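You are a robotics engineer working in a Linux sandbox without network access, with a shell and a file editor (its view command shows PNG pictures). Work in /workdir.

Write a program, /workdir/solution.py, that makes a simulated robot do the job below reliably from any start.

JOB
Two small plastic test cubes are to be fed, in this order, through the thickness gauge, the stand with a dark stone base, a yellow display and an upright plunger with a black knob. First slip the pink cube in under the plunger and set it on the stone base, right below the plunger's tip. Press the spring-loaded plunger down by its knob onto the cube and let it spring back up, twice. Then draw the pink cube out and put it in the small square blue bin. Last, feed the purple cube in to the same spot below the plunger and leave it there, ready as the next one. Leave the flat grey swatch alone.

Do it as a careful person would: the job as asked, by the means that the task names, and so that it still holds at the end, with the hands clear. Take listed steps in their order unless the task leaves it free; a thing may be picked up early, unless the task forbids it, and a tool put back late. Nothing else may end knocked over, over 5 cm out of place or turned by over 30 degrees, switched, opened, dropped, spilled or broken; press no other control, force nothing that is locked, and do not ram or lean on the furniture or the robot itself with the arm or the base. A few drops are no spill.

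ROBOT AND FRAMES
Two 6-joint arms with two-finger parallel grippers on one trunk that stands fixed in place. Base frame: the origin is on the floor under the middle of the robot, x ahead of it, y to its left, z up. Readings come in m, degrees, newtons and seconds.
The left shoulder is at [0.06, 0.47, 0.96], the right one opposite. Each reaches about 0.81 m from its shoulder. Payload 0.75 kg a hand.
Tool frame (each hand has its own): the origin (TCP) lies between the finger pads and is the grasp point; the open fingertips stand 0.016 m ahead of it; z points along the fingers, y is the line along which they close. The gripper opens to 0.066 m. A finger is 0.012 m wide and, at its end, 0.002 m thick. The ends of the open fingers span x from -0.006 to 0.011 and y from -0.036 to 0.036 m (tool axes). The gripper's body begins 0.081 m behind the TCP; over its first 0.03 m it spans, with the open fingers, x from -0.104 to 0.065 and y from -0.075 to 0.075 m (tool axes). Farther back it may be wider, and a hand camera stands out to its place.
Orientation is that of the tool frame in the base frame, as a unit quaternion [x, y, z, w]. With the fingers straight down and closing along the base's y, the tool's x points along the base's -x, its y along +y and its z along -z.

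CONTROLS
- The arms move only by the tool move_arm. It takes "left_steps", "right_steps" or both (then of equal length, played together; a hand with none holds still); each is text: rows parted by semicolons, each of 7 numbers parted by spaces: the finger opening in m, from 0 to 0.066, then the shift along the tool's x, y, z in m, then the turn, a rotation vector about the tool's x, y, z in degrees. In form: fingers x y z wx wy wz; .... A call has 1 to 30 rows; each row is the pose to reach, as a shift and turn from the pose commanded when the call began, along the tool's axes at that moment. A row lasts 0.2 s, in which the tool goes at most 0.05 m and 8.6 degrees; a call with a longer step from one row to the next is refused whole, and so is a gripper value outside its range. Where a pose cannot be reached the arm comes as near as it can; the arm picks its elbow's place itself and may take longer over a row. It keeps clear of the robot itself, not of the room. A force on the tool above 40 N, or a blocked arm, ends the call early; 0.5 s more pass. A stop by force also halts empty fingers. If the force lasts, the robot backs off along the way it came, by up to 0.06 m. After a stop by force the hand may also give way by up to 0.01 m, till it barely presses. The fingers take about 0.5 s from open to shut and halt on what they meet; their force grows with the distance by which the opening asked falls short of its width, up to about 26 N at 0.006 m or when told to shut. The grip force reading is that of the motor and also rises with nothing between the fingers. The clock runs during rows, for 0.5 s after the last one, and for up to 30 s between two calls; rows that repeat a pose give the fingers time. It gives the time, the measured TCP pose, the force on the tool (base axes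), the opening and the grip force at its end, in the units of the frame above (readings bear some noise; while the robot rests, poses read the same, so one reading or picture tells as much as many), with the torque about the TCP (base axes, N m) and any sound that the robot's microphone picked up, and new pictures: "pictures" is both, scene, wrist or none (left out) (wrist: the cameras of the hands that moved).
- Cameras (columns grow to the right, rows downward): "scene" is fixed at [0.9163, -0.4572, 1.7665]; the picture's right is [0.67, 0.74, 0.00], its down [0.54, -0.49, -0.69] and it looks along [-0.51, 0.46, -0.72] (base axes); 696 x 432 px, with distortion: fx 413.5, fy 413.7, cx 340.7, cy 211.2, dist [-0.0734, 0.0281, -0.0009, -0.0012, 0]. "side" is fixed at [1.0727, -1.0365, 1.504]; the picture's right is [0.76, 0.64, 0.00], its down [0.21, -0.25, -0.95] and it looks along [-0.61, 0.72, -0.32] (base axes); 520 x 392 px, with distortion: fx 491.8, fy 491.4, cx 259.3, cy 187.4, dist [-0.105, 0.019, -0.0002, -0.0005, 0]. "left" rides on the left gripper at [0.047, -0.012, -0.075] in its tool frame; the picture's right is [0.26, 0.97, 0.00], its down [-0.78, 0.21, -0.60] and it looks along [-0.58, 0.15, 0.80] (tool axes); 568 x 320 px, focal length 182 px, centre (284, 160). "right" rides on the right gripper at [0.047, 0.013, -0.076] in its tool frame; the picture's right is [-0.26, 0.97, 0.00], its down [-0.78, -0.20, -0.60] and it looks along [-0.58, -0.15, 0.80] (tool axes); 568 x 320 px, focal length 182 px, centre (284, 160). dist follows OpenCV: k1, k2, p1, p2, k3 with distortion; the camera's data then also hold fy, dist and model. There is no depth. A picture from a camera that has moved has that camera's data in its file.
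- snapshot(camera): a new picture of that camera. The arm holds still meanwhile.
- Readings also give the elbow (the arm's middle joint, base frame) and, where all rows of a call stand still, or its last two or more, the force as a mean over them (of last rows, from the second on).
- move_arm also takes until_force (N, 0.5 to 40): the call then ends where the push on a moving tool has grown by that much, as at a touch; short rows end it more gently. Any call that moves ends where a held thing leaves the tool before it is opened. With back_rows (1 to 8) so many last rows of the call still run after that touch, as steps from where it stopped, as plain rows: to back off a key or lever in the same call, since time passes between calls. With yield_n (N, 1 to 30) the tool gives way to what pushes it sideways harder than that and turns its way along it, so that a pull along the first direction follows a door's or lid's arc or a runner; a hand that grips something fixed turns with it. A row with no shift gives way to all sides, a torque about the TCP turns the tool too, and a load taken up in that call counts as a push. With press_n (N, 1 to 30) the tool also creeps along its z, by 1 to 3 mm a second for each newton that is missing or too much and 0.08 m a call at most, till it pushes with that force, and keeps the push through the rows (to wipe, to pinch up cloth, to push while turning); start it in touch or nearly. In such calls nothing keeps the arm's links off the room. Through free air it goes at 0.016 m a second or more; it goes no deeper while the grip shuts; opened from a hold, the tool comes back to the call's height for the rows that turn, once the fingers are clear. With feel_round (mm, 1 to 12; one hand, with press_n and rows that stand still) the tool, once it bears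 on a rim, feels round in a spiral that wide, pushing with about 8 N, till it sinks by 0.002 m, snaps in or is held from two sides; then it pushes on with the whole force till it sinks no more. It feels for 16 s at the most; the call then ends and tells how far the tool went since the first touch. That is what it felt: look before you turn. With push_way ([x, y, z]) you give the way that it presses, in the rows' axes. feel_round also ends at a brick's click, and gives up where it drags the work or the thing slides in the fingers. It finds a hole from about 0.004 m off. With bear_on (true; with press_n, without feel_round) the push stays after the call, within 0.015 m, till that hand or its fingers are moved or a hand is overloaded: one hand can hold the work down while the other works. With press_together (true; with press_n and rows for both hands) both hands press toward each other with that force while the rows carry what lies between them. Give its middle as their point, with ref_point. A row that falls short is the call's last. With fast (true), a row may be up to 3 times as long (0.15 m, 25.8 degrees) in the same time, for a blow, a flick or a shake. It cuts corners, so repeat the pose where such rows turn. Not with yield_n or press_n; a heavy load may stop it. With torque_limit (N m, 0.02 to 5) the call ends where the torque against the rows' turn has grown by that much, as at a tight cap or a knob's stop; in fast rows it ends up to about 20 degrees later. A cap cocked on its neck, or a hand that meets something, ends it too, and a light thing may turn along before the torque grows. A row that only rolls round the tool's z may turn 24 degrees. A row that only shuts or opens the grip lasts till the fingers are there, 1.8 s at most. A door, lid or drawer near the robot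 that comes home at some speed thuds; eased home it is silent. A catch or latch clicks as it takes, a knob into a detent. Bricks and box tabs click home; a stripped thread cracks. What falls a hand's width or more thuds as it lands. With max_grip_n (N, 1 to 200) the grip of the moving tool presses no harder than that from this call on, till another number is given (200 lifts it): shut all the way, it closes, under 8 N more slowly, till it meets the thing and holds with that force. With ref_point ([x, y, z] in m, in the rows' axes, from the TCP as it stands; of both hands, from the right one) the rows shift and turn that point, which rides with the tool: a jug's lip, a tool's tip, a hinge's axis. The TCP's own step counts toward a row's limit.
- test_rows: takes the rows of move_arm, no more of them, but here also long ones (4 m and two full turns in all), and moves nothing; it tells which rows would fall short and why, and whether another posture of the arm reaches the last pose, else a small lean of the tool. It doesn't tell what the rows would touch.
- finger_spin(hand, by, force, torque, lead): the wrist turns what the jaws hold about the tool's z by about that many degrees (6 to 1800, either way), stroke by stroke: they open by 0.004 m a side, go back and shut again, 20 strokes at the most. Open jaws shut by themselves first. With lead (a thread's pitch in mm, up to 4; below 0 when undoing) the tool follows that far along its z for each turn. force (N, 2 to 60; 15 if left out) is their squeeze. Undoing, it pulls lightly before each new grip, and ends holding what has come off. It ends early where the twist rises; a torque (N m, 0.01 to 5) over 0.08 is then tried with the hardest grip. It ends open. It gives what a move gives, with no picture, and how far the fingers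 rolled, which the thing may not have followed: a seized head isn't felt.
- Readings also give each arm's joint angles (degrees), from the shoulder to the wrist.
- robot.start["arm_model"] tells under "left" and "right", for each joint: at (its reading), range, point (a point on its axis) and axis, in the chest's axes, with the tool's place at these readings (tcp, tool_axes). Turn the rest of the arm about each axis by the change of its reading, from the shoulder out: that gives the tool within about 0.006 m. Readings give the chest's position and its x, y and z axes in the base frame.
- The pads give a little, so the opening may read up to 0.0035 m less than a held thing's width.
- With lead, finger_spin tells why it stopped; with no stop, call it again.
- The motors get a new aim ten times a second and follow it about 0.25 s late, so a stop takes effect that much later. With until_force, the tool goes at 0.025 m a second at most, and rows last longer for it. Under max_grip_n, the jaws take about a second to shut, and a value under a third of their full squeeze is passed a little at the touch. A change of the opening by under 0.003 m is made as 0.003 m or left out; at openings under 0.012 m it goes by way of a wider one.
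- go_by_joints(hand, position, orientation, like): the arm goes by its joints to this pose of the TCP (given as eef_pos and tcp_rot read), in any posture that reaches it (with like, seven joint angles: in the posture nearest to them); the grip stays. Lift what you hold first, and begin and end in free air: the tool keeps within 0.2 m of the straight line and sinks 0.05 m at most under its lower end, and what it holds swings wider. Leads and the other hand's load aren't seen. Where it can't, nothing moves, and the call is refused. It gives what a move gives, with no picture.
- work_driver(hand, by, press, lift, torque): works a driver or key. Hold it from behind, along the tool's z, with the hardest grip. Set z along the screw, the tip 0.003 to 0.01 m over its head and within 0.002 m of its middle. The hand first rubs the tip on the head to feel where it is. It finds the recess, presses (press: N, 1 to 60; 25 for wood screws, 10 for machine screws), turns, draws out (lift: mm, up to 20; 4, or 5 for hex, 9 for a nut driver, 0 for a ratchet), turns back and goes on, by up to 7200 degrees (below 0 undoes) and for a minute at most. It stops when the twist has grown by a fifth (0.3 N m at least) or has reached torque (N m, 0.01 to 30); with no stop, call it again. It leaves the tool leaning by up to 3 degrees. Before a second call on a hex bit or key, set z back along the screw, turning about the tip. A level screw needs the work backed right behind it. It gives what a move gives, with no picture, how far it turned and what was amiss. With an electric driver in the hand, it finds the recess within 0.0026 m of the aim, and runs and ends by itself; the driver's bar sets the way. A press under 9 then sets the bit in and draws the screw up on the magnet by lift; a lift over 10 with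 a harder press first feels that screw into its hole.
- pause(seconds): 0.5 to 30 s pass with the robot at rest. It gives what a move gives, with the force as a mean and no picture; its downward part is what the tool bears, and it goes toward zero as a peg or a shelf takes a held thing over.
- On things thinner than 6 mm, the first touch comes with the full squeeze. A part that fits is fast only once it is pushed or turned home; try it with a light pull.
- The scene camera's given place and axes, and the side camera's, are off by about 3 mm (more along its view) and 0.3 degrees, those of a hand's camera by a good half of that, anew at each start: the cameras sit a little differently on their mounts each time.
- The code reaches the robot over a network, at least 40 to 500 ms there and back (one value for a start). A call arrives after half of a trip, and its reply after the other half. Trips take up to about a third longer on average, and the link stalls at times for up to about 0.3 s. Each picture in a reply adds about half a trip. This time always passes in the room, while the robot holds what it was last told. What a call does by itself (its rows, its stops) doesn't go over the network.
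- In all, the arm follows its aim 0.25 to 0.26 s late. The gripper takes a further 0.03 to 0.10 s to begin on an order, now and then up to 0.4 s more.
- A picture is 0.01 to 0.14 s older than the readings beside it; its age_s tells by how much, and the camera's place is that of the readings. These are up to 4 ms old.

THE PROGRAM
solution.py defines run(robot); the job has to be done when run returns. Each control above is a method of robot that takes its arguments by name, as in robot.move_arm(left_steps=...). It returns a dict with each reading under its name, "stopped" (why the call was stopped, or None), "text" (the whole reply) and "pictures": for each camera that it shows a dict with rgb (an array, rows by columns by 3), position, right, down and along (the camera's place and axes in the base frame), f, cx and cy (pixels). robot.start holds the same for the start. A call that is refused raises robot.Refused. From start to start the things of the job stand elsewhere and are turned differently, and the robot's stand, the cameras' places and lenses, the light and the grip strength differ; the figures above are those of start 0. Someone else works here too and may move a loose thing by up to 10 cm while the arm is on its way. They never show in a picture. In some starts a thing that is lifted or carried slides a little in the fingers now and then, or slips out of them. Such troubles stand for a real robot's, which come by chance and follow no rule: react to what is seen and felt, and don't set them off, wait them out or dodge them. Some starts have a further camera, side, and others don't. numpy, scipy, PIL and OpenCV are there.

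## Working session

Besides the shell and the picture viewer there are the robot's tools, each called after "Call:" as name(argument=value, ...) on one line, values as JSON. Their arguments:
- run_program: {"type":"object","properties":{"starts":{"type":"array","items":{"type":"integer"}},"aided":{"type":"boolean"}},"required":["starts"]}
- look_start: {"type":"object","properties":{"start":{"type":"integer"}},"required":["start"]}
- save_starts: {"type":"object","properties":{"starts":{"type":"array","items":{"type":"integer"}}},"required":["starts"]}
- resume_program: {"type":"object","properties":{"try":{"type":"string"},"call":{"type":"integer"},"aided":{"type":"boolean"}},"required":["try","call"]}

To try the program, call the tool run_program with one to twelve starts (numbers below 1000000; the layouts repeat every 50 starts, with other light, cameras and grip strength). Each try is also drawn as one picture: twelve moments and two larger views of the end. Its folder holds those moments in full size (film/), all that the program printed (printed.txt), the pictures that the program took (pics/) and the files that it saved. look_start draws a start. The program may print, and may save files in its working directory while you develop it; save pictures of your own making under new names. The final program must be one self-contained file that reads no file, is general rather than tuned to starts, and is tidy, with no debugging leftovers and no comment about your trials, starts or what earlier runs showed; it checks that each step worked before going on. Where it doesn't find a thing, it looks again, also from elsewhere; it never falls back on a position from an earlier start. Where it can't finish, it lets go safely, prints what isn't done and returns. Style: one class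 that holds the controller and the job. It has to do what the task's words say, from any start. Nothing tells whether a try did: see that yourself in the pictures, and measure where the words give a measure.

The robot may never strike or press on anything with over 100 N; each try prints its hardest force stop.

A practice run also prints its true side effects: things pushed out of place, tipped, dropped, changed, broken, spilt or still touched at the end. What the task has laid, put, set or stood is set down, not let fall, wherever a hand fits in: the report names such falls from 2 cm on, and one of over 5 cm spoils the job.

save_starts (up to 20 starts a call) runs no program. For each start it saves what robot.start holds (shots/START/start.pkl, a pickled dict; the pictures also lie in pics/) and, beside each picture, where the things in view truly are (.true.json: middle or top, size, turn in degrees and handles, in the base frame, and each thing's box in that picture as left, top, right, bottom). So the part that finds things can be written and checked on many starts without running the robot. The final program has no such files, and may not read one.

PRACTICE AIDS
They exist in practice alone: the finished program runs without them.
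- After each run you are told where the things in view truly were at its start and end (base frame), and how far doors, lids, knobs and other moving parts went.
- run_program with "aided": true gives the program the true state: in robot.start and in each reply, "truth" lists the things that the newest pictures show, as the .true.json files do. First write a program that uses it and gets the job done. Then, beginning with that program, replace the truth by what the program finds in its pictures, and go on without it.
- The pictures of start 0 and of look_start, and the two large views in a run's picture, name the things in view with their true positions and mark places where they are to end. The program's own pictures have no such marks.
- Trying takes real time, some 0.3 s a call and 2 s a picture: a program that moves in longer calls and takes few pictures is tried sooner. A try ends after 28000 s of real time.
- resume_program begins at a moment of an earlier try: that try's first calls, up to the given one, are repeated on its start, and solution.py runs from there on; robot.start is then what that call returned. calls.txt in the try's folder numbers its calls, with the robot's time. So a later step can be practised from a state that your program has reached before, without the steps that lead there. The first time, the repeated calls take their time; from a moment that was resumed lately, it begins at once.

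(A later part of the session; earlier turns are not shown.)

```bash
cd /workdir && ls && wc -l p_*.py && cat build.sh && cat p_geom.py p_vision.py
```

```text
base.py
build.sh
calib.py
cam.py
fit0.py
kin.py
mont.py
p_arm.py
p_dbg.py
p_geom.py
p_job.py
p_vision.py
pics
runs
shots
solution.py
start0
summ.py
t1.py
t2.py
t3.py
t4.py
t5.py
t6.py
tv.py
w
   93 p_arm.py
   34 p_dbg.py
  102 p_geom.py
  714 p_job.py
  305 p_vision.py
 1248 total
cd /workdir; cat p_geom.py p_vision.py p_arm.py p_job.py > solution.py
[ "$1" = dbg ] && cat p_dbg.py >> solution.py
python3 -c "import solution"
"""Feed two test cubes through a thickness gauge with a two-armed robot.

The things are found by fitting edge models to the pictures. Every hand picture
of the gauge also refines the arm's joint offsets, so that the hand can be put
where it is wanted although its readings are several degrees off.

Poses are 4 x 4 matrices in the base frame; lengths are in m, angles in radians.
"""
from itertools import product
from types import SimpleNamespace

import cv2
import numpy as np
from scipy.ndimage import gaussian_filter1d
from scipy.spatial.transform import Rotation

DEG = np.pi / 180
UP = np.array([0.0, 0.0, 1.0])
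HANDS = ("right", "left")

# The things, each in its own frame. The gauge's origin is on the stone under
# the plunger's tip, with x toward the column and z up. Boxes are (low, high).
BENCH = 0.86
CUBE = 0.02
STONE_HEIGHT = 0.031
BIN_HEIGHT = 0.045
BIN_HALF = 0.041
BIN_WALL = 0.003
CUBE_BOX = ([-CUBE / 2] * 3, [CUBE / 2] * 3)
BIN_BOX = ([-BIN_HALF, -BIN_HALF, 0.0], [BIN_HALF, BIN_HALF, BIN_HEIGHT])
PLUNGER_GAP = 0.055
KNOB_TOP = 0.249
GAUGE_PARTS = {
    "stone": ([-0.05, -0.055, -0.029], [0.09, 0.055, 0.0]),
    "display": ([-0.0342, -0.036, 0.107], [-0.0062, 0.036, 0.1717]),
    "button": ([-0.047, -0.01, 0.112], [-0.03, 0.01, 0.132]),
    "sleeve": ([-0.007, -0.009, 0.111], [0.009, 0.009, 0.169]),
    "bracket": ([0.009, -0.0136, 0.1325], [0.08, 0.0136, 0.156]),
    "column": ([0.0546, -0.011, 0.0], [0.0766, 0.011, 0.1915]),
    "plunger": ([-0.0038, -0.0038, 0.056], [0.0038, 0.0038, 0.238]),
    "knob": ([-0.0128, -0.0128, 0.238], [0.0128, 0.0128, KNOB_TOP]),
}
SCREEN = SimpleNamespace(x=-0.0364, half=0.0321, low=0.1397, high=0.1635, bezel=0.0027)


# ---------------------------------------------------------------- geometry

def frame(rotation=np.eye(3), position=(0.0, 0.0, 0.0)):
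    """Pose, or stack of poses, from rotation and position."""
    pose = np.zeros(np.broadcast_shapes(np.shape(rotation)[:-2], np.shape(position)[:-1]) + (4, 4))
    pose[..., :3, :3], pose[..., :3, 3], pose[..., 3, 3] = rotation, position, 1.0
    return pose


def turn(axis, angle):
    """Rotation, or stack of rotations, about axis 0, 1 or 2."""
    b, c = (axis + 1) % 3, (axis + 2) % 3
    rotation = np.zeros(np.shape(angle) + (3, 3))
    rotation[..., axis, axis] = 1.0
    rotation[..., b, b] = rotation[..., c, c] = np.cos(angle)
    rotation[..., c, b], rotation[..., b, c] = np.sin(angle), -np.sin(angle)
    return rotation


def nudged(pose, step):
    """The pose after a shift and a turn along its own axes."""
    return pose @ frame(Rotation.from_rotvec(step[3:]).as_matrix(), step[:3])


def step_between(first, second):
    """The shift and turn that `nudged` needs to take `first` to `second`."""
    change = np.linalg.inv(first) @ second
    return np.r_[change[:3, 3], Rotation.from_matrix(change[:3, :3]).as_rotvec()]


def shifted(pose, shift):
    return frame(pose[..., :3, :3], pose[..., :3, 3] + shift)


def placed(pose, points):
    """Points of a frame, in the frame that its pose is given in."""
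    return np.asarray(points) @ np.swapaxes(pose[..., :3, :3], -1, -2) + pose[..., None, :3, 3]


def local(pose, points):
    return (points - pose[:3, 3]) @ pose[:3, :3]


def heading(pose):
    return np.arctan2(pose[1, 0], pose[0, 0])


def unit(vectors):
    return vectors / np.maximum(np.linalg.norm(vectors, axis=-1, keepdims=True), 1e-12)


def box_distance(points, box):
    """Signed distance of points from a box."""
    beyond = np.maximum(np.subtract(box[0], points), np.subtract(points, box[1]))
    return np.linalg.norm(np.maximum(beyond, 0), axis=-1) + np.minimum(beyond.max(-1), 0)


# ------------------------------------------------------------------ vision

# Hue range in degrees, then the range of saturation.
COLOURS = {
    "pink": (315, 357, 0.17, 0.62),
    "purple": (248, 305, 0.22, 1.0),
    "bin": (205, 238, 0.42, 1.0),
    "gauge": (42.5, 66, 0.45, 1.0),
}
# Mixes of red, green and blue that fall off when going outward across an edge.
ANY_EDGE = (0.0, 0.0, 0.0)
YELLOW = (0.21, 0.49, -0.7)
MAGENTA = (0.3, -1.2, 0.9)
BLUE = (-0.7, 0.0, 0.7)
LIGHT = (0.33, 0.33, 0.33)
DARK = (-0.45, -0.45, -0.1)
CREASE_WEIGHT = 0.3


def finger_corners(opening):
    """Tool-frame corners of the convex pieces of both fingers."""
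    tip = [(-0.002, 0.0, 0.016), (0.009, 0.0, 0.016), (-0.002, 0.002, 0.016), (0.009, 0.002, 0.016)]
    waist = [(x, y, -0.037) for x in (-0.023, 0.02) for y in (0.006, 0.022)]
    knuckle = [(x, y, z) for x in (-0.028, 0.028) for y in (0.007, 0.027) for z in (-0.048, -0.058)]
    slide = [(x, y, z) for x in (-0.028, 0.028) for y in (0.009, 0.042) for z in (-0.064, -0.075)]
    return [(np.array(piece) + [0, opening / 2, 0]) * [1, side, 1]
            for side in (-1, 1) for piece in (tip + waist, waist + knuckle, knuckle + slide)]


def make_view(picture):
    """A picture with its camera; `blind` marks the pixels that the hand itself covers."""
    axes = np.stack([picture["right"], picture["down"], picture["along"]], axis=1)
    rgb = np.asarray(picture["rgb"], np.float32)
    lens = np.array([[picture["f"], 0, picture["cx"] - 0.5],
                     [0, picture.get("fy", picture["f"]), picture["cy"] - 0.5], [0, 0, 1]])
    return SimpleNamespace(
        pose=frame(Rotation.from_matrix(axes).as_matrix(), picture["position"]), lens=lens,
        dist=np.array(picture.get("dist", np.zeros(5)), float), rgb=rgb,
        hsv=cv2.cvtColor(cv2.GaussianBlur(rgb, (0, 0), 0.7) / 255, cv2.COLOR_RGB2HSV),
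        blind=np.zeros(rgb.shape[:2], np.uint8))


def project(view, points):
    """Pixels of base-frame points; those behind the camera land far outside."""
    seen = local(view.pose, np.asarray(points))
    x, y = np.clip(seen[..., :2] / np.maximum(seen[..., 2:], 1e-3), -30, 30).T
    k1, k2, p1, p2, k3 = view.dist
    r2 = np.minimum(x * x + y * y, 2.0)
    radial = 1 + r2 * (k1 + r2 * (k2 + r2 * k3))
    bent = np.stack([x * radial + 2 * p1 * x * y + p2 * (r2 + 2 * x * x),
                     y * radial + 2 * p2 * x * y + p1 * (r2 + 2 * y * y)], axis=-1)
    return bent * view.lens.diagonal()[:2] + view.lens[:2, 2]


def ray(view, pixel):
    """Base-frame way through a pixel, scaled to a depth of 1."""
    flat = cv2.undistortPoints(np.array([[pixel]], float), view.lens, view.dist)[0, 0]
    return view.pose[:3, :3] @ np.r_[flat, 1.0]


def blind_out(view, corners, grow=0.002):
    """Mark the pixels covered by a convex body as blind."""
    grown = (corners[:, None] + grow * np.vstack([np.eye(3), -np.eye(3)])).reshape(-1, 3)
    cv2.fillConvexPoly(view.blind, cv2.convexHull(project(view, grown).astype(np.int32)), 1)


def in_sight(view, pixels, use_blind=True):
    rows, columns = view.blind.shape
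    ok = ((pixels > 2) & (pixels < [columns - 3, rows - 3])).all(axis=-1)
    if use_blind:
        ok[ok] = view.blind[pixels[ok, 1].astype(int), pixels[ok, 0].astype(int)] == 0
    return ok


def colour_mask(view, name):
    first, last, palest, fullest = COLOURS[name]
    hue, saturation, value = np.moveaxis(view.hsv, 2, 0)
    return ((hue > first) & (hue < last) & (saturation > palest) & (saturation < fullest)
            & (value > 0.16)).astype(np.uint8)


def blobs(view, name):
    """Middle and area of the patches of a thing's colour, the largest first."""
    mask = cv2.morphologyEx(colour_mask(view, name), cv2.MORPH_OPEN, np.ones((3, 3), np.uint8))
    mask = cv2.morphologyEx(mask, cv2.MORPH_CLOSE, np.ones((3, 3), np.uint8))
    found = []
    for contour in cv2.findContours(mask, cv2.RETR_EXTERNAL, cv2.CHAIN_APPROX_NONE)[0]:
        hull = cv2.moments(cv2.convexHull(contour))
        if hull["m00"] >= 8 and cv2.contourArea(contour) > 0.3 * hull["m00"]:
            middle = np.array([hull["m10"], hull["m01"]]) / hull["m00"]
            found.append((middle, hull["m00"] + len(contour) / 2))
    return sorted(found, key=lambda blob: -blob[1])


def box_edges(box, radius, eye, count, cue, creases=True):
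    """Visible edges of a rounded box: (points, tangent, outward way, cue, weight)."""
    low, high, edges = np.add(box[0], radius), np.subtract(box[1], radius), []
    for along, side_b, side_c in product(range(3), (-1, 1), (-1, 1)):
        b, c = (along + 1) % 3, (along + 2) % 3
        tangent, face_b, face_c = np.eye(3)[along], side_b * np.eye(3)[b], side_c * np.eye(3)[c]
        points = np.tile(np.where(face_b + face_c > 0, high, low), (count, 1))
        points[:, along] += (high - low)[along] * (np.arange(count) + 0.5) / count
        look = (eye - points[0]) * (1 - tangent)
        sees_b, sees_c = look @ face_b > radius, look @ face_c > radius
        if sees_b != sees_c:
            outward = unit(look @ face_b * face_c - look @ face_c * face_b) * (1 if sees_b else -1)
            edges.append((points + radius * outward, tangent, outward, cue, 1.0))
        elif sees_b and creases:
            edges.append((points + radius * unit(face_b + face_c), tangent, face_b - face_c,
                          ANY_EDGE, CREASE_WEIGHT))
    return edges


def rod_edges(box, eye, count, cue, ends):
    """Visible edges of the upright cylinder that fills a box."""
    (low, high), edges = np.array(box), []
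    radius, foot = (high[0] - low[0]) / 2, np.r_[(low + high)[:2] / 2, 0.0]
    look = unit((eye - foot) * [1, 1, 0])
    across = np.array([-look[1], look[0], 0.0])
    heights = np.outer(low[2] + (high[2] - low[2]) * (np.arange(count) + 0.5) / count, UP)
    for side in (-1, 1):
        edges.append((foot + side * radius * across + heights, UP, side * across, cue, 1.0))
    for end, angle in product(ends, (-0.5, 0.0, 0.5)):
        height = high[2] if end > 0 else low[2]
        spoke = (np.cos(angle) * look + np.sin(angle) * across) * (-1 if (eye[2] - height) * end > 0 else 1)
        edges.append(((foot + radius * spoke + height * UP)[None], np.array([-spoke[1], spoke[0], 0.0]),
                      end * UP, cue, 1.0))
    return edges


def screen_edges():
    """Both edges of the black frame round the gauge's screen."""
    edges = []
    for (inset, cue), side in product(((0.0, DARK), (SCREEN.bezel, LIGHT)), (-1, 1)):
        half, low, high = SCREEN.half - inset, SCREEN.low + inset, SCREEN.high - inset
        level = [(SCREEN.x, y, high if side > 0 else low) for y in np.linspace(-0.8, 0.8, 6) * half]
        upright = [(SCREEN.x, side * half, z) for z in np.linspace(low, high, 5)[1:4]]
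        edges += [(np.array(level), np.eye(3)[1], side * UP, cue, 1.0),
                  (np.array(upright), UP, side * np.eye(3)[1], cue, 1.0)]
    return edges


def stacked(edges):
    counts = [len(edge[0]) for edge in edges]
    return [np.vstack([edge[0] for edge in edges])] + [
        np.repeat([edge[k] for edge in edges], counts, axis=0) for k in range(1, 5)]


def behind(points, eye, box):
    """Which points a box hides from the eye."""
    way = points - eye + 1e-12
    near, far = (np.subtract(box[0], 0.001) - eye) / way, (np.add(box[1], 0.001) - eye) / way
    enter, leave = np.minimum(near, far).max(1), np.maximum(near, far).min(1)
    return (enter < leave) & (enter < 1) & (leave > 0)


def outline(name, eye):
    """Edge samples of a thing as seen from `eye`, all in the thing's frame."""
    if name == "bin":
        return stacked(box_edges(BIN_BOX, 0.002, eye, 8, BLUE, creases=False))
    if name != "gauge":
        return stacked(box_edges(CUBE_BOX, 0.0006, eye, 6, MAGENTA))
    parts = {
        "stone": box_edges(GAUGE_PARTS["stone"], 0.002, eye, 8, DARK),
        "display": box_edges(GAUGE_PARTS["display"], 0.0085, eye, 6, YELLOW, creases=False),
        "bracket": box_edges(GAUGE_PARTS["bracket"], 0.0005, eye, 2, DARK, creases=False),
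        "column": rod_edges(GAUGE_PARTS["column"], eye, 10, ANY_EDGE, (1,)),
        "plunger": rod_edges(GAUGE_PARTS["plunger"], eye, 12, ANY_EDGE, ()),
        "knob": rod_edges(GAUGE_PARTS["knob"], eye, 2, DARK, (-1, 1)),
    }
    if unit(eye - [SCREEN.x, 0.0, SCREEN.low])[0] < -0.35:
        parts["display"] += screen_edges()
    owner = np.concatenate([[part] * len(edge[0]) for part in parts for edge in parts[part]])
    samples = stacked(sum(parts.values(), []))
    hidden = np.any([behind(samples[0], eye, box) & (owner != part)
                     for part, box in GAUGE_PARTS.items()], axis=0)
    return [field[~hidden] for field in samples]


def edge_scan(view, name, pose, reach, use_blind):
    """Edge strength along each visible sample's normal, and how the samples move with the pose."""
    points, tangents, outward, cues, weights = outline(name, local(pose, view.pose[:3, 3]))
    pixels = project(view, placed(pose, points))

    def motion(way):
        return (project(view, placed(pose, points + 1e-5 * way)) - pixels) / 1e-5

    along = unit(motion(tangents))
    normals = along[:, ::-1] * [-1, 1]
    normals *= np.sign((motion(outward) * normals).sum(1))[:, None]
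    slopes = np.stack([(motion(axis) * normals).sum(1) for axis in np.eye(3)], axis=1)
    ok = in_sight(view, pixels, use_blind)
    if ok.sum() < 10:
        return None
    offsets = np.arange(-reach - 0.5, reach + 0.6, 0.5)
    lines = pixels[ok, None] + offsets[:, None] * normals[ok, None]
    colours = sum(cv2.remap(view.rgb, (lines + k * along[ok, None]).astype(np.float32), None,
                            cv2.INTER_CUBIC, borderMode=cv2.BORDER_REPLICATE) for k in (-1, 0, 1)) / 3
    fall = colours[:, :-2] - colours[:, 2:]
    strength = np.where(cues[ok].any(axis=1)[:, None], np.einsum("nsc,nc->ns", fall, cues[ok]).clip(0),
                        np.sqrt((fall ** 2).mean(axis=2)))
    return SimpleNamespace(offsets=offsets[1:-1], strength=strength / (strength + 12),
                           jacobian=np.c_[slopes, np.cross(points, slopes)][ok],
                           weights=weights[ok], share=ok.mean())


def best_shift(scan, cov, draws):
    """Small change of pose that puts most samples on edges, by the cross-entropy method."""
    random, mean, samples = np.random.default_rng(0), np.zeros(6), np.arange(len(scan.weights))
    for blur in np.geomspace(scan.offsets[-1] / 3, 1.0, 9):
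        gain = gaussian_filter1d(scan.strength ** 2, blur, axis=1) * scan.weights[:, None]
        gain[:, [0, -1]] = 0
        steps = mean + random.standard_normal((draws, 6)) @ np.linalg.cholesky(cov + 1e-14 * np.eye(6)).T
        index = np.rint(2 * (steps @ scan.jacobian.T + scan.offsets[-1])).astype(int)
        score = gain[samples, index.clip(0, len(scan.offsets) - 1)].sum(axis=1)
        elite = steps[np.argsort(-score)[:max(draws // 16, 20)]]
        mean, cov = elite.mean(axis=0), 1.3 * np.cov(elite.T)
    return mean


def nearest_edges(scan):
    """Offset, to a part of a pixel, and strength of the edge next to each sample."""
    samples, last = np.arange(len(scan.weights)), len(scan.offsets) - 2
    peak = (scan.strength * np.exp(-0.2 * scan.offsets ** 2)).argmax(axis=1).clip(1, last)
    for _ in range(2):
        peak = (peak - 1 + np.argmax([scan.strength[samples, peak + k] for k in (-1, 0, 1)], 0)).clip(1, last)
    before, top, after = (scan.strength[samples, peak + k] for k in (-1, 0, 1))
    fine = 0.5 * (before - after) / np.minimum(before - 2 * top + after, -1e-6)
    return scan.offsets[peak] + 0.5 * fine.clip(-1, 1), top


def fit(view, name, guess, cov, use_blind=True, draws=1000):
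    """Fit a thing's edges to a picture, from a guess with covariance `cov` along its own axes.

    Gives the pose, the information that the picture holds on it, the share of the samples
    that are in sight and, as `score`, the share of those that lie on edges; or None.
    """
    pose, scan = guess, edge_scan(view, name, guess, 2, use_blind)
    if scan is None:
        return None
    spread = np.sqrt(np.einsum("ni,ij,nj->n", scan.jacobian, cov, scan.jacobian).mean())
    for scale in (1.0, 0.35, 0.12):
        if scale * spread > 0.5:
            scan = edge_scan(view, name, pose, int(np.clip(2.5 * scale * spread, 3, 36)), use_blind)
            if scan is None:
                return None
            pose = nudged(pose, best_shift(scan, cov * scale ** 2, draws))
    prior = np.linalg.inv(cov)
    for _ in range(3):
        scan = edge_scan(view, name, pose, 3, use_blind)
        if scan is None:
            return None
        offsets, strength = nearest_edges(scan)
        gone, step = step_between(guess, pose), np.zeros(6)
        for softness in (1.0, 0.6, 0.4, 0.4):
            misses = offsets - scan.jacobian @ step
            weights = scan.weights * (strength / 0.4) ** 2 / (1 + (misses / softness) ** 2)
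            information = scan.jacobian.T * weights @ scan.jacobian
            step = np.linalg.solve(information + prior, scan.jacobian.T @ (weights * offsets) - prior @ gone)
        pose = nudged(pose, step)
    on_edge = (np.abs(misses) < 0.9) & (strength > 0.25)
    return SimpleNamespace(pose=pose, information=information, share=scan.share,
                           score=np.average(on_edge, weights=scan.weights ** 2),
                           merit=np.average(weights / scan.weights, weights=scan.weights))


def search(view, name, floor, near, radius, slack):
    """Find a thing that stands at the height `floor`, within `radius` of the point `near`.

    `slack` is the doubt about the camera: (of its place, of its direction).
    """
    size, rise, period, least = {"gauge": (0.058, 0.14 + STONE_HEIGHT, 360, 0.55),
                                 "bin": (0.09, BIN_HEIGHT / 2, 90, 0.6)}.get(name, (0.0245, CUBE / 2, 90, 0.62))
    middle = {"gauge": [-0.02, 0.0, 0.14], "bin": [0.0, 0.0, rise]}.get(name, [0.0, 0.0, 0.0])
    eye, best, tried = view.pose[:3, 3], None, 0
    for pixel, area in blobs(view, name):
        way = ray(view, pixel)
        by_size = view.lens[0, 0] * size * np.sqrt(np.linalg.norm(way) / area)
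        doubt = np.hypot(slack[0], slack[1] * by_size) + 0.08 * size
        weights = np.array([(way[2] / doubt) ** 2, (0.2 * by_size) ** -2])
        depth = weights @ [(floor + rise - eye[2]) / way[2], by_size] / weights.sum()
        centre = eye + depth * way
        if (not 0.68 < by_size / max(depth, 1e-6) < 1.9 or abs(centre[2] - floor - rise) > 3 * doubt
                or np.linalg.norm((centre - near)[:2]) > radius or tried == 3):
            continue
        tried += 1
        for yaw in np.arange(0, period, 15) * DEG:
            rotation = turn(2, yaw)
            away = rotation.T @ way / np.sqrt(weights.sum())
            cov = np.diag([(0.12 * size) ** 2] * 3 + [(slack[1] + 0.6 * DEG) ** 2] * 2 + [(8 * DEG) ** 2])
            cov[:3, :3] += np.outer(away, away)
            guess = frame(rotation, centre - rotation @ middle)
            guess, cov = settled_on(guess, cov, floor + rise - middle[2], np.hypot(slack[0], slack[1] * depth))
            found = fit(view, name, guess, cov, draws=320)
            if found and found.score > least and found.share > 0.4 and (not best or found.merit > best.merit):
                best = found
    return best


def settled_on(guess, cov, height, doubt):
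    """An upright guess and its covariance, given that its origin lies at a known height."""
    gain = cov[:, 2] / (cov[2, 2] + doubt ** 2)
    return nudged(guess, gain * (height - guess[2, 3])), cov - np.outer(gain, cov[2])
```

```bash
cd /workdir && cat p_arm.py p_dbg.py
```

```text
# --------------------------------------------------------------------- arm

# Joints: waist, shoulder, elbow, forearm roll, wrist pitch, wrist roll. The limits keep
# off the ends of the ranges, the stretched elbow and the straight wrist.
JOINTS_LOW = np.array([-120, -70, 30, -168, 13, -168]) * DEG
JOINTS_HIGH = np.array([120, 66, 150, 168, 120, 168]) * DEG
LEVERS = np.array([0.6, 0.6, 0.45, 0.1, 0.2, 0.04])
LINK_TO_TOOL = turn(1, np.pi / 2)
# How far the command leads a joint that moves down its range (first row) or up it.
USUAL_LAG = np.array([[-0.18, -1.8, -0.4, -0.15, -0.3, -0.2], [0.18, 0.1, 0.2, 0.15, 0.25, 0.2]]) * DEG
LAG_RANGE = np.array([0.4, 1.6, 0.8, 1.0, 0.8, 1.0]) * DEG


def arm_geometry(start, hand):
    model = start["arm_model"][hand]
    shoulder, elbow, wrist = np.array(model["point"])[[1, 3, 5]]
    upper = elbow - shoulder
    return SimpleNamespace(
        shoulder=shoulder + start["chest position"], upper=np.linalg.norm(upper),
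        fore=np.linalg.norm(wrist - elbow), tool=np.linalg.norm(model["tcp"] - wrist),
        lean=np.arctan2(np.hypot(*upper[:2]) * np.sign(upper[0]), upper[2]) - model["at"][1] * DEG)


def forward(arm, joints):
    """Tool pose, elbow and wrist centre for joint angles, or for a stack of them."""
    q = np.moveaxis(joints, -1, 0)
    waist = turn(2, q[0])
    forearm = waist @ turn(1, q[1] + q[2] - np.pi / 2)
    elbow = arm.shoulder + arm.upper * (waist @ turn(1, q[1] + arm.lean))[..., 2]
    wrist = elbow + arm.fore * forearm[..., 0]
    rotation = forearm @ turn(0, q[3]) @ turn(1, q[4]) @ turn(0, q[5]) @ LINK_TO_TOOL
    return frame(rotation, wrist + arm.tool * rotation[..., 2]), elbow, wrist


def inverse(arm, pose):
    """Joint angles for a tool pose, or a stack; beyond reach the elbow is all but straight."""
    x, y, z = np.moveaxis(pose[..., :3, 3] - arm.tool * pose[..., :3, 2] - arm.shoulder, -1, 0)
    waist, rise = np.arctan2(y, x), np.arctan2(z, np.hypot(x, y))
    span = np.clip(np.sqrt(x * x + y * y + z * z), 0.1, 0.992 * (arm.upper + arm.fore))
    shoulder = (np.pi / 2 - arm.lean - rise
                - np.arccos((arm.upper ** 2 + span ** 2 - arm.fore ** 2) / (2 * arm.upper * span)))
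    dip = np.arccos((arm.fore ** 2 + span ** 2 - arm.upper ** 2) / (2 * arm.fore * span)) - rise
    rest = np.swapaxes(turn(2, waist) @ turn(1, dip), -1, -2) @ pose[..., :3, :3] @ LINK_TO_TOOL.T
    return np.stack([waist, shoulder, dip + np.pi / 2 - shoulder,
                     np.arctan2(rest[..., 1, 0], -rest[..., 2, 0]), np.arccos(rest[..., 0, 0].clip(-1, 1)),
                     np.arctan2(rest[..., 0, 1], rest[..., 0, 2])], axis=-1)


def pointing(azimuth, pitch):
    """Tool rotation with the fingers `pitch` below level, closing along a level line."""
    return turn(2, azimuth) @ turn(1, pitch) @ LINK_TO_TOOL


def holding_at(rotation, tool_point, target):
    """Tool pose with this rotation that brings a point of the tool to the target."""
    return frame(rotation, target - rotation @ np.asarray(tool_point))


def level_ahead(pose):
    return unit(pose[..., :3, 2] * [1, 1, 0])


def skin(box, spacing):
    """Points spread over the edges of a box."""
    grids = [np.linspace(a, b, int(np.ceil((b - a) / spacing)) + 1) for a, b in zip(*box)]
    points = np.array(list(product(*grids)))
    return points[(np.isclose(points, box[0]) | np.isclose(points, box[1])).sum(axis=1) >= 2]


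HAND_BODY = np.vstack([
    skin(([-0.035, -0.075, -0.095], [0.035, 0.075, -0.072]), 0.024),
    skin(([-0.04, -0.035, -0.165], [0.03, 0.035, -0.095]), 0.035),
    skin(([0.04, -0.026, -0.097], [0.065, 0.026, -0.078]), 0.018),
    placed(frame(turn(1, 25 * DEG), [-0.104, 0.0, -0.094]), skin(([0, -0.023, -0.024], [0.06, 0.023, 0]), 0.016)),
])


def hand_points(opening, held):
    """Points on the hand, and on the cube at pose `held` in it, in the tool frame."""
    pieces = finger_corners(opening)
    blades = [piece[:4] + share * (piece[[4, 6, 5, 7]] - piece[:4])
              for piece in pieces[::3] for share in (0.0, 0.2, 0.45, 0.7, 1.0)]
    cube = [] if held is None else [placed(held, skin(CUBE_BOX, CUBE))]
    return np.vstack(blades + pieces[1::3] + cube + [HAND_BODY])


def bin_walls():
    inner = BIN_HALF - BIN_WALL
    return [box for a, b in ((-BIN_HALF, -inner), (inner, BIN_HALF))
            for box in (([a, -BIN_HALF, 0], [b, BIN_HALF, BIN_HEIGHT]),
                        ([-BIN_HALF, a, 0], [BIN_HALF, b, BIN_HEIGHT]))]




# ---- development only
import pickle, traceback
_LOG=[]
def _f(v,k=1000,n=1): return np.round(np.array(v)*k,n).tolist()
class Dbg(GaugeJob):
    def t(s): return f"[{s.reading['time']:.0f}]"
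    def look(s,camera):
        seen=super().look(camera)
        o=f"{s.t()} look {camera} {sorted(seen)} "
        for n in sorted(seen):
            if camera in HANDS and s.arms[camera].cube==n:
                h=s.arms[camera].held; o+=f"held {_f(h[:3,3])} p{np.degrees(np.arctan2(h[0,0],h[2,0])):.0f} "
            else: o+=f"{n} {_f(s.things[n][:3,3])}/{heading(s.things[n])/DEG:.0f} "
        if camera in HANDS: o+=f"err {_f(s.arms[camera].errors[:6],1/DEG)} {_f(s.arms[camera].errors[6:])}"
        print(o)
        v=s.view
        _LOG.append(dict(cam=camera,t=s.reading['time'],rgb=v.rgb.astype('u1'),pose=v.pose.copy(),lens=v.lens,dist=v.dist,blind=v.blind,things=dict(s.things),seen=seen,
            held=(s.arms[camera].cube,s.tool(camera)@s.arms[camera].held) if camera in HANDS and s.arms[camera].held is not None else None,tool=s.tool(camera) if camera in HANDS else None))
        return seen
    def travel(s,hand,goal):
        super().travel(hand,goal)
        print(f"{s.t()} travel {hand} {_f(goal[:3,3],n=0)} az {np.degrees(np.arctan2(goal[1,2],goal[0,2])):.0f} pitch {-np.degrees(np.arcsin(goal[2,2])):.0f} q {_f(s.joints(hand),1/DEG,0)} miss {_f((s.tool(hand)-goal)[:3,3])}")
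    def glide(s,hand,*poses,**k):
        super().glide(hand,*poses,**k)
        print(f"   glide {_f(poses[-1][:3,3])} miss {_f((s.tool(hand)-poses[-1])[:3,3])} F {s.reading[hand+'_wrist_force']} w {s.reading[hand+'_gripper_width']}")
    def push(s,hand,pose):
        super().push(hand,pose)
        print(f"   push at {_f(s.tool(hand)[:3,3])} miss {_f((s.tool(hand)-pose)[:3,3])} F {s.reading[hand+'_wrist_force']}")
def run(robot):
    try: Dbg(robot).run()
    except Exception: traceback.print_exc(); print(traceback.format_exc())
    finally: pickle.dump(_LOG,open('log.pkl','wb'))
```

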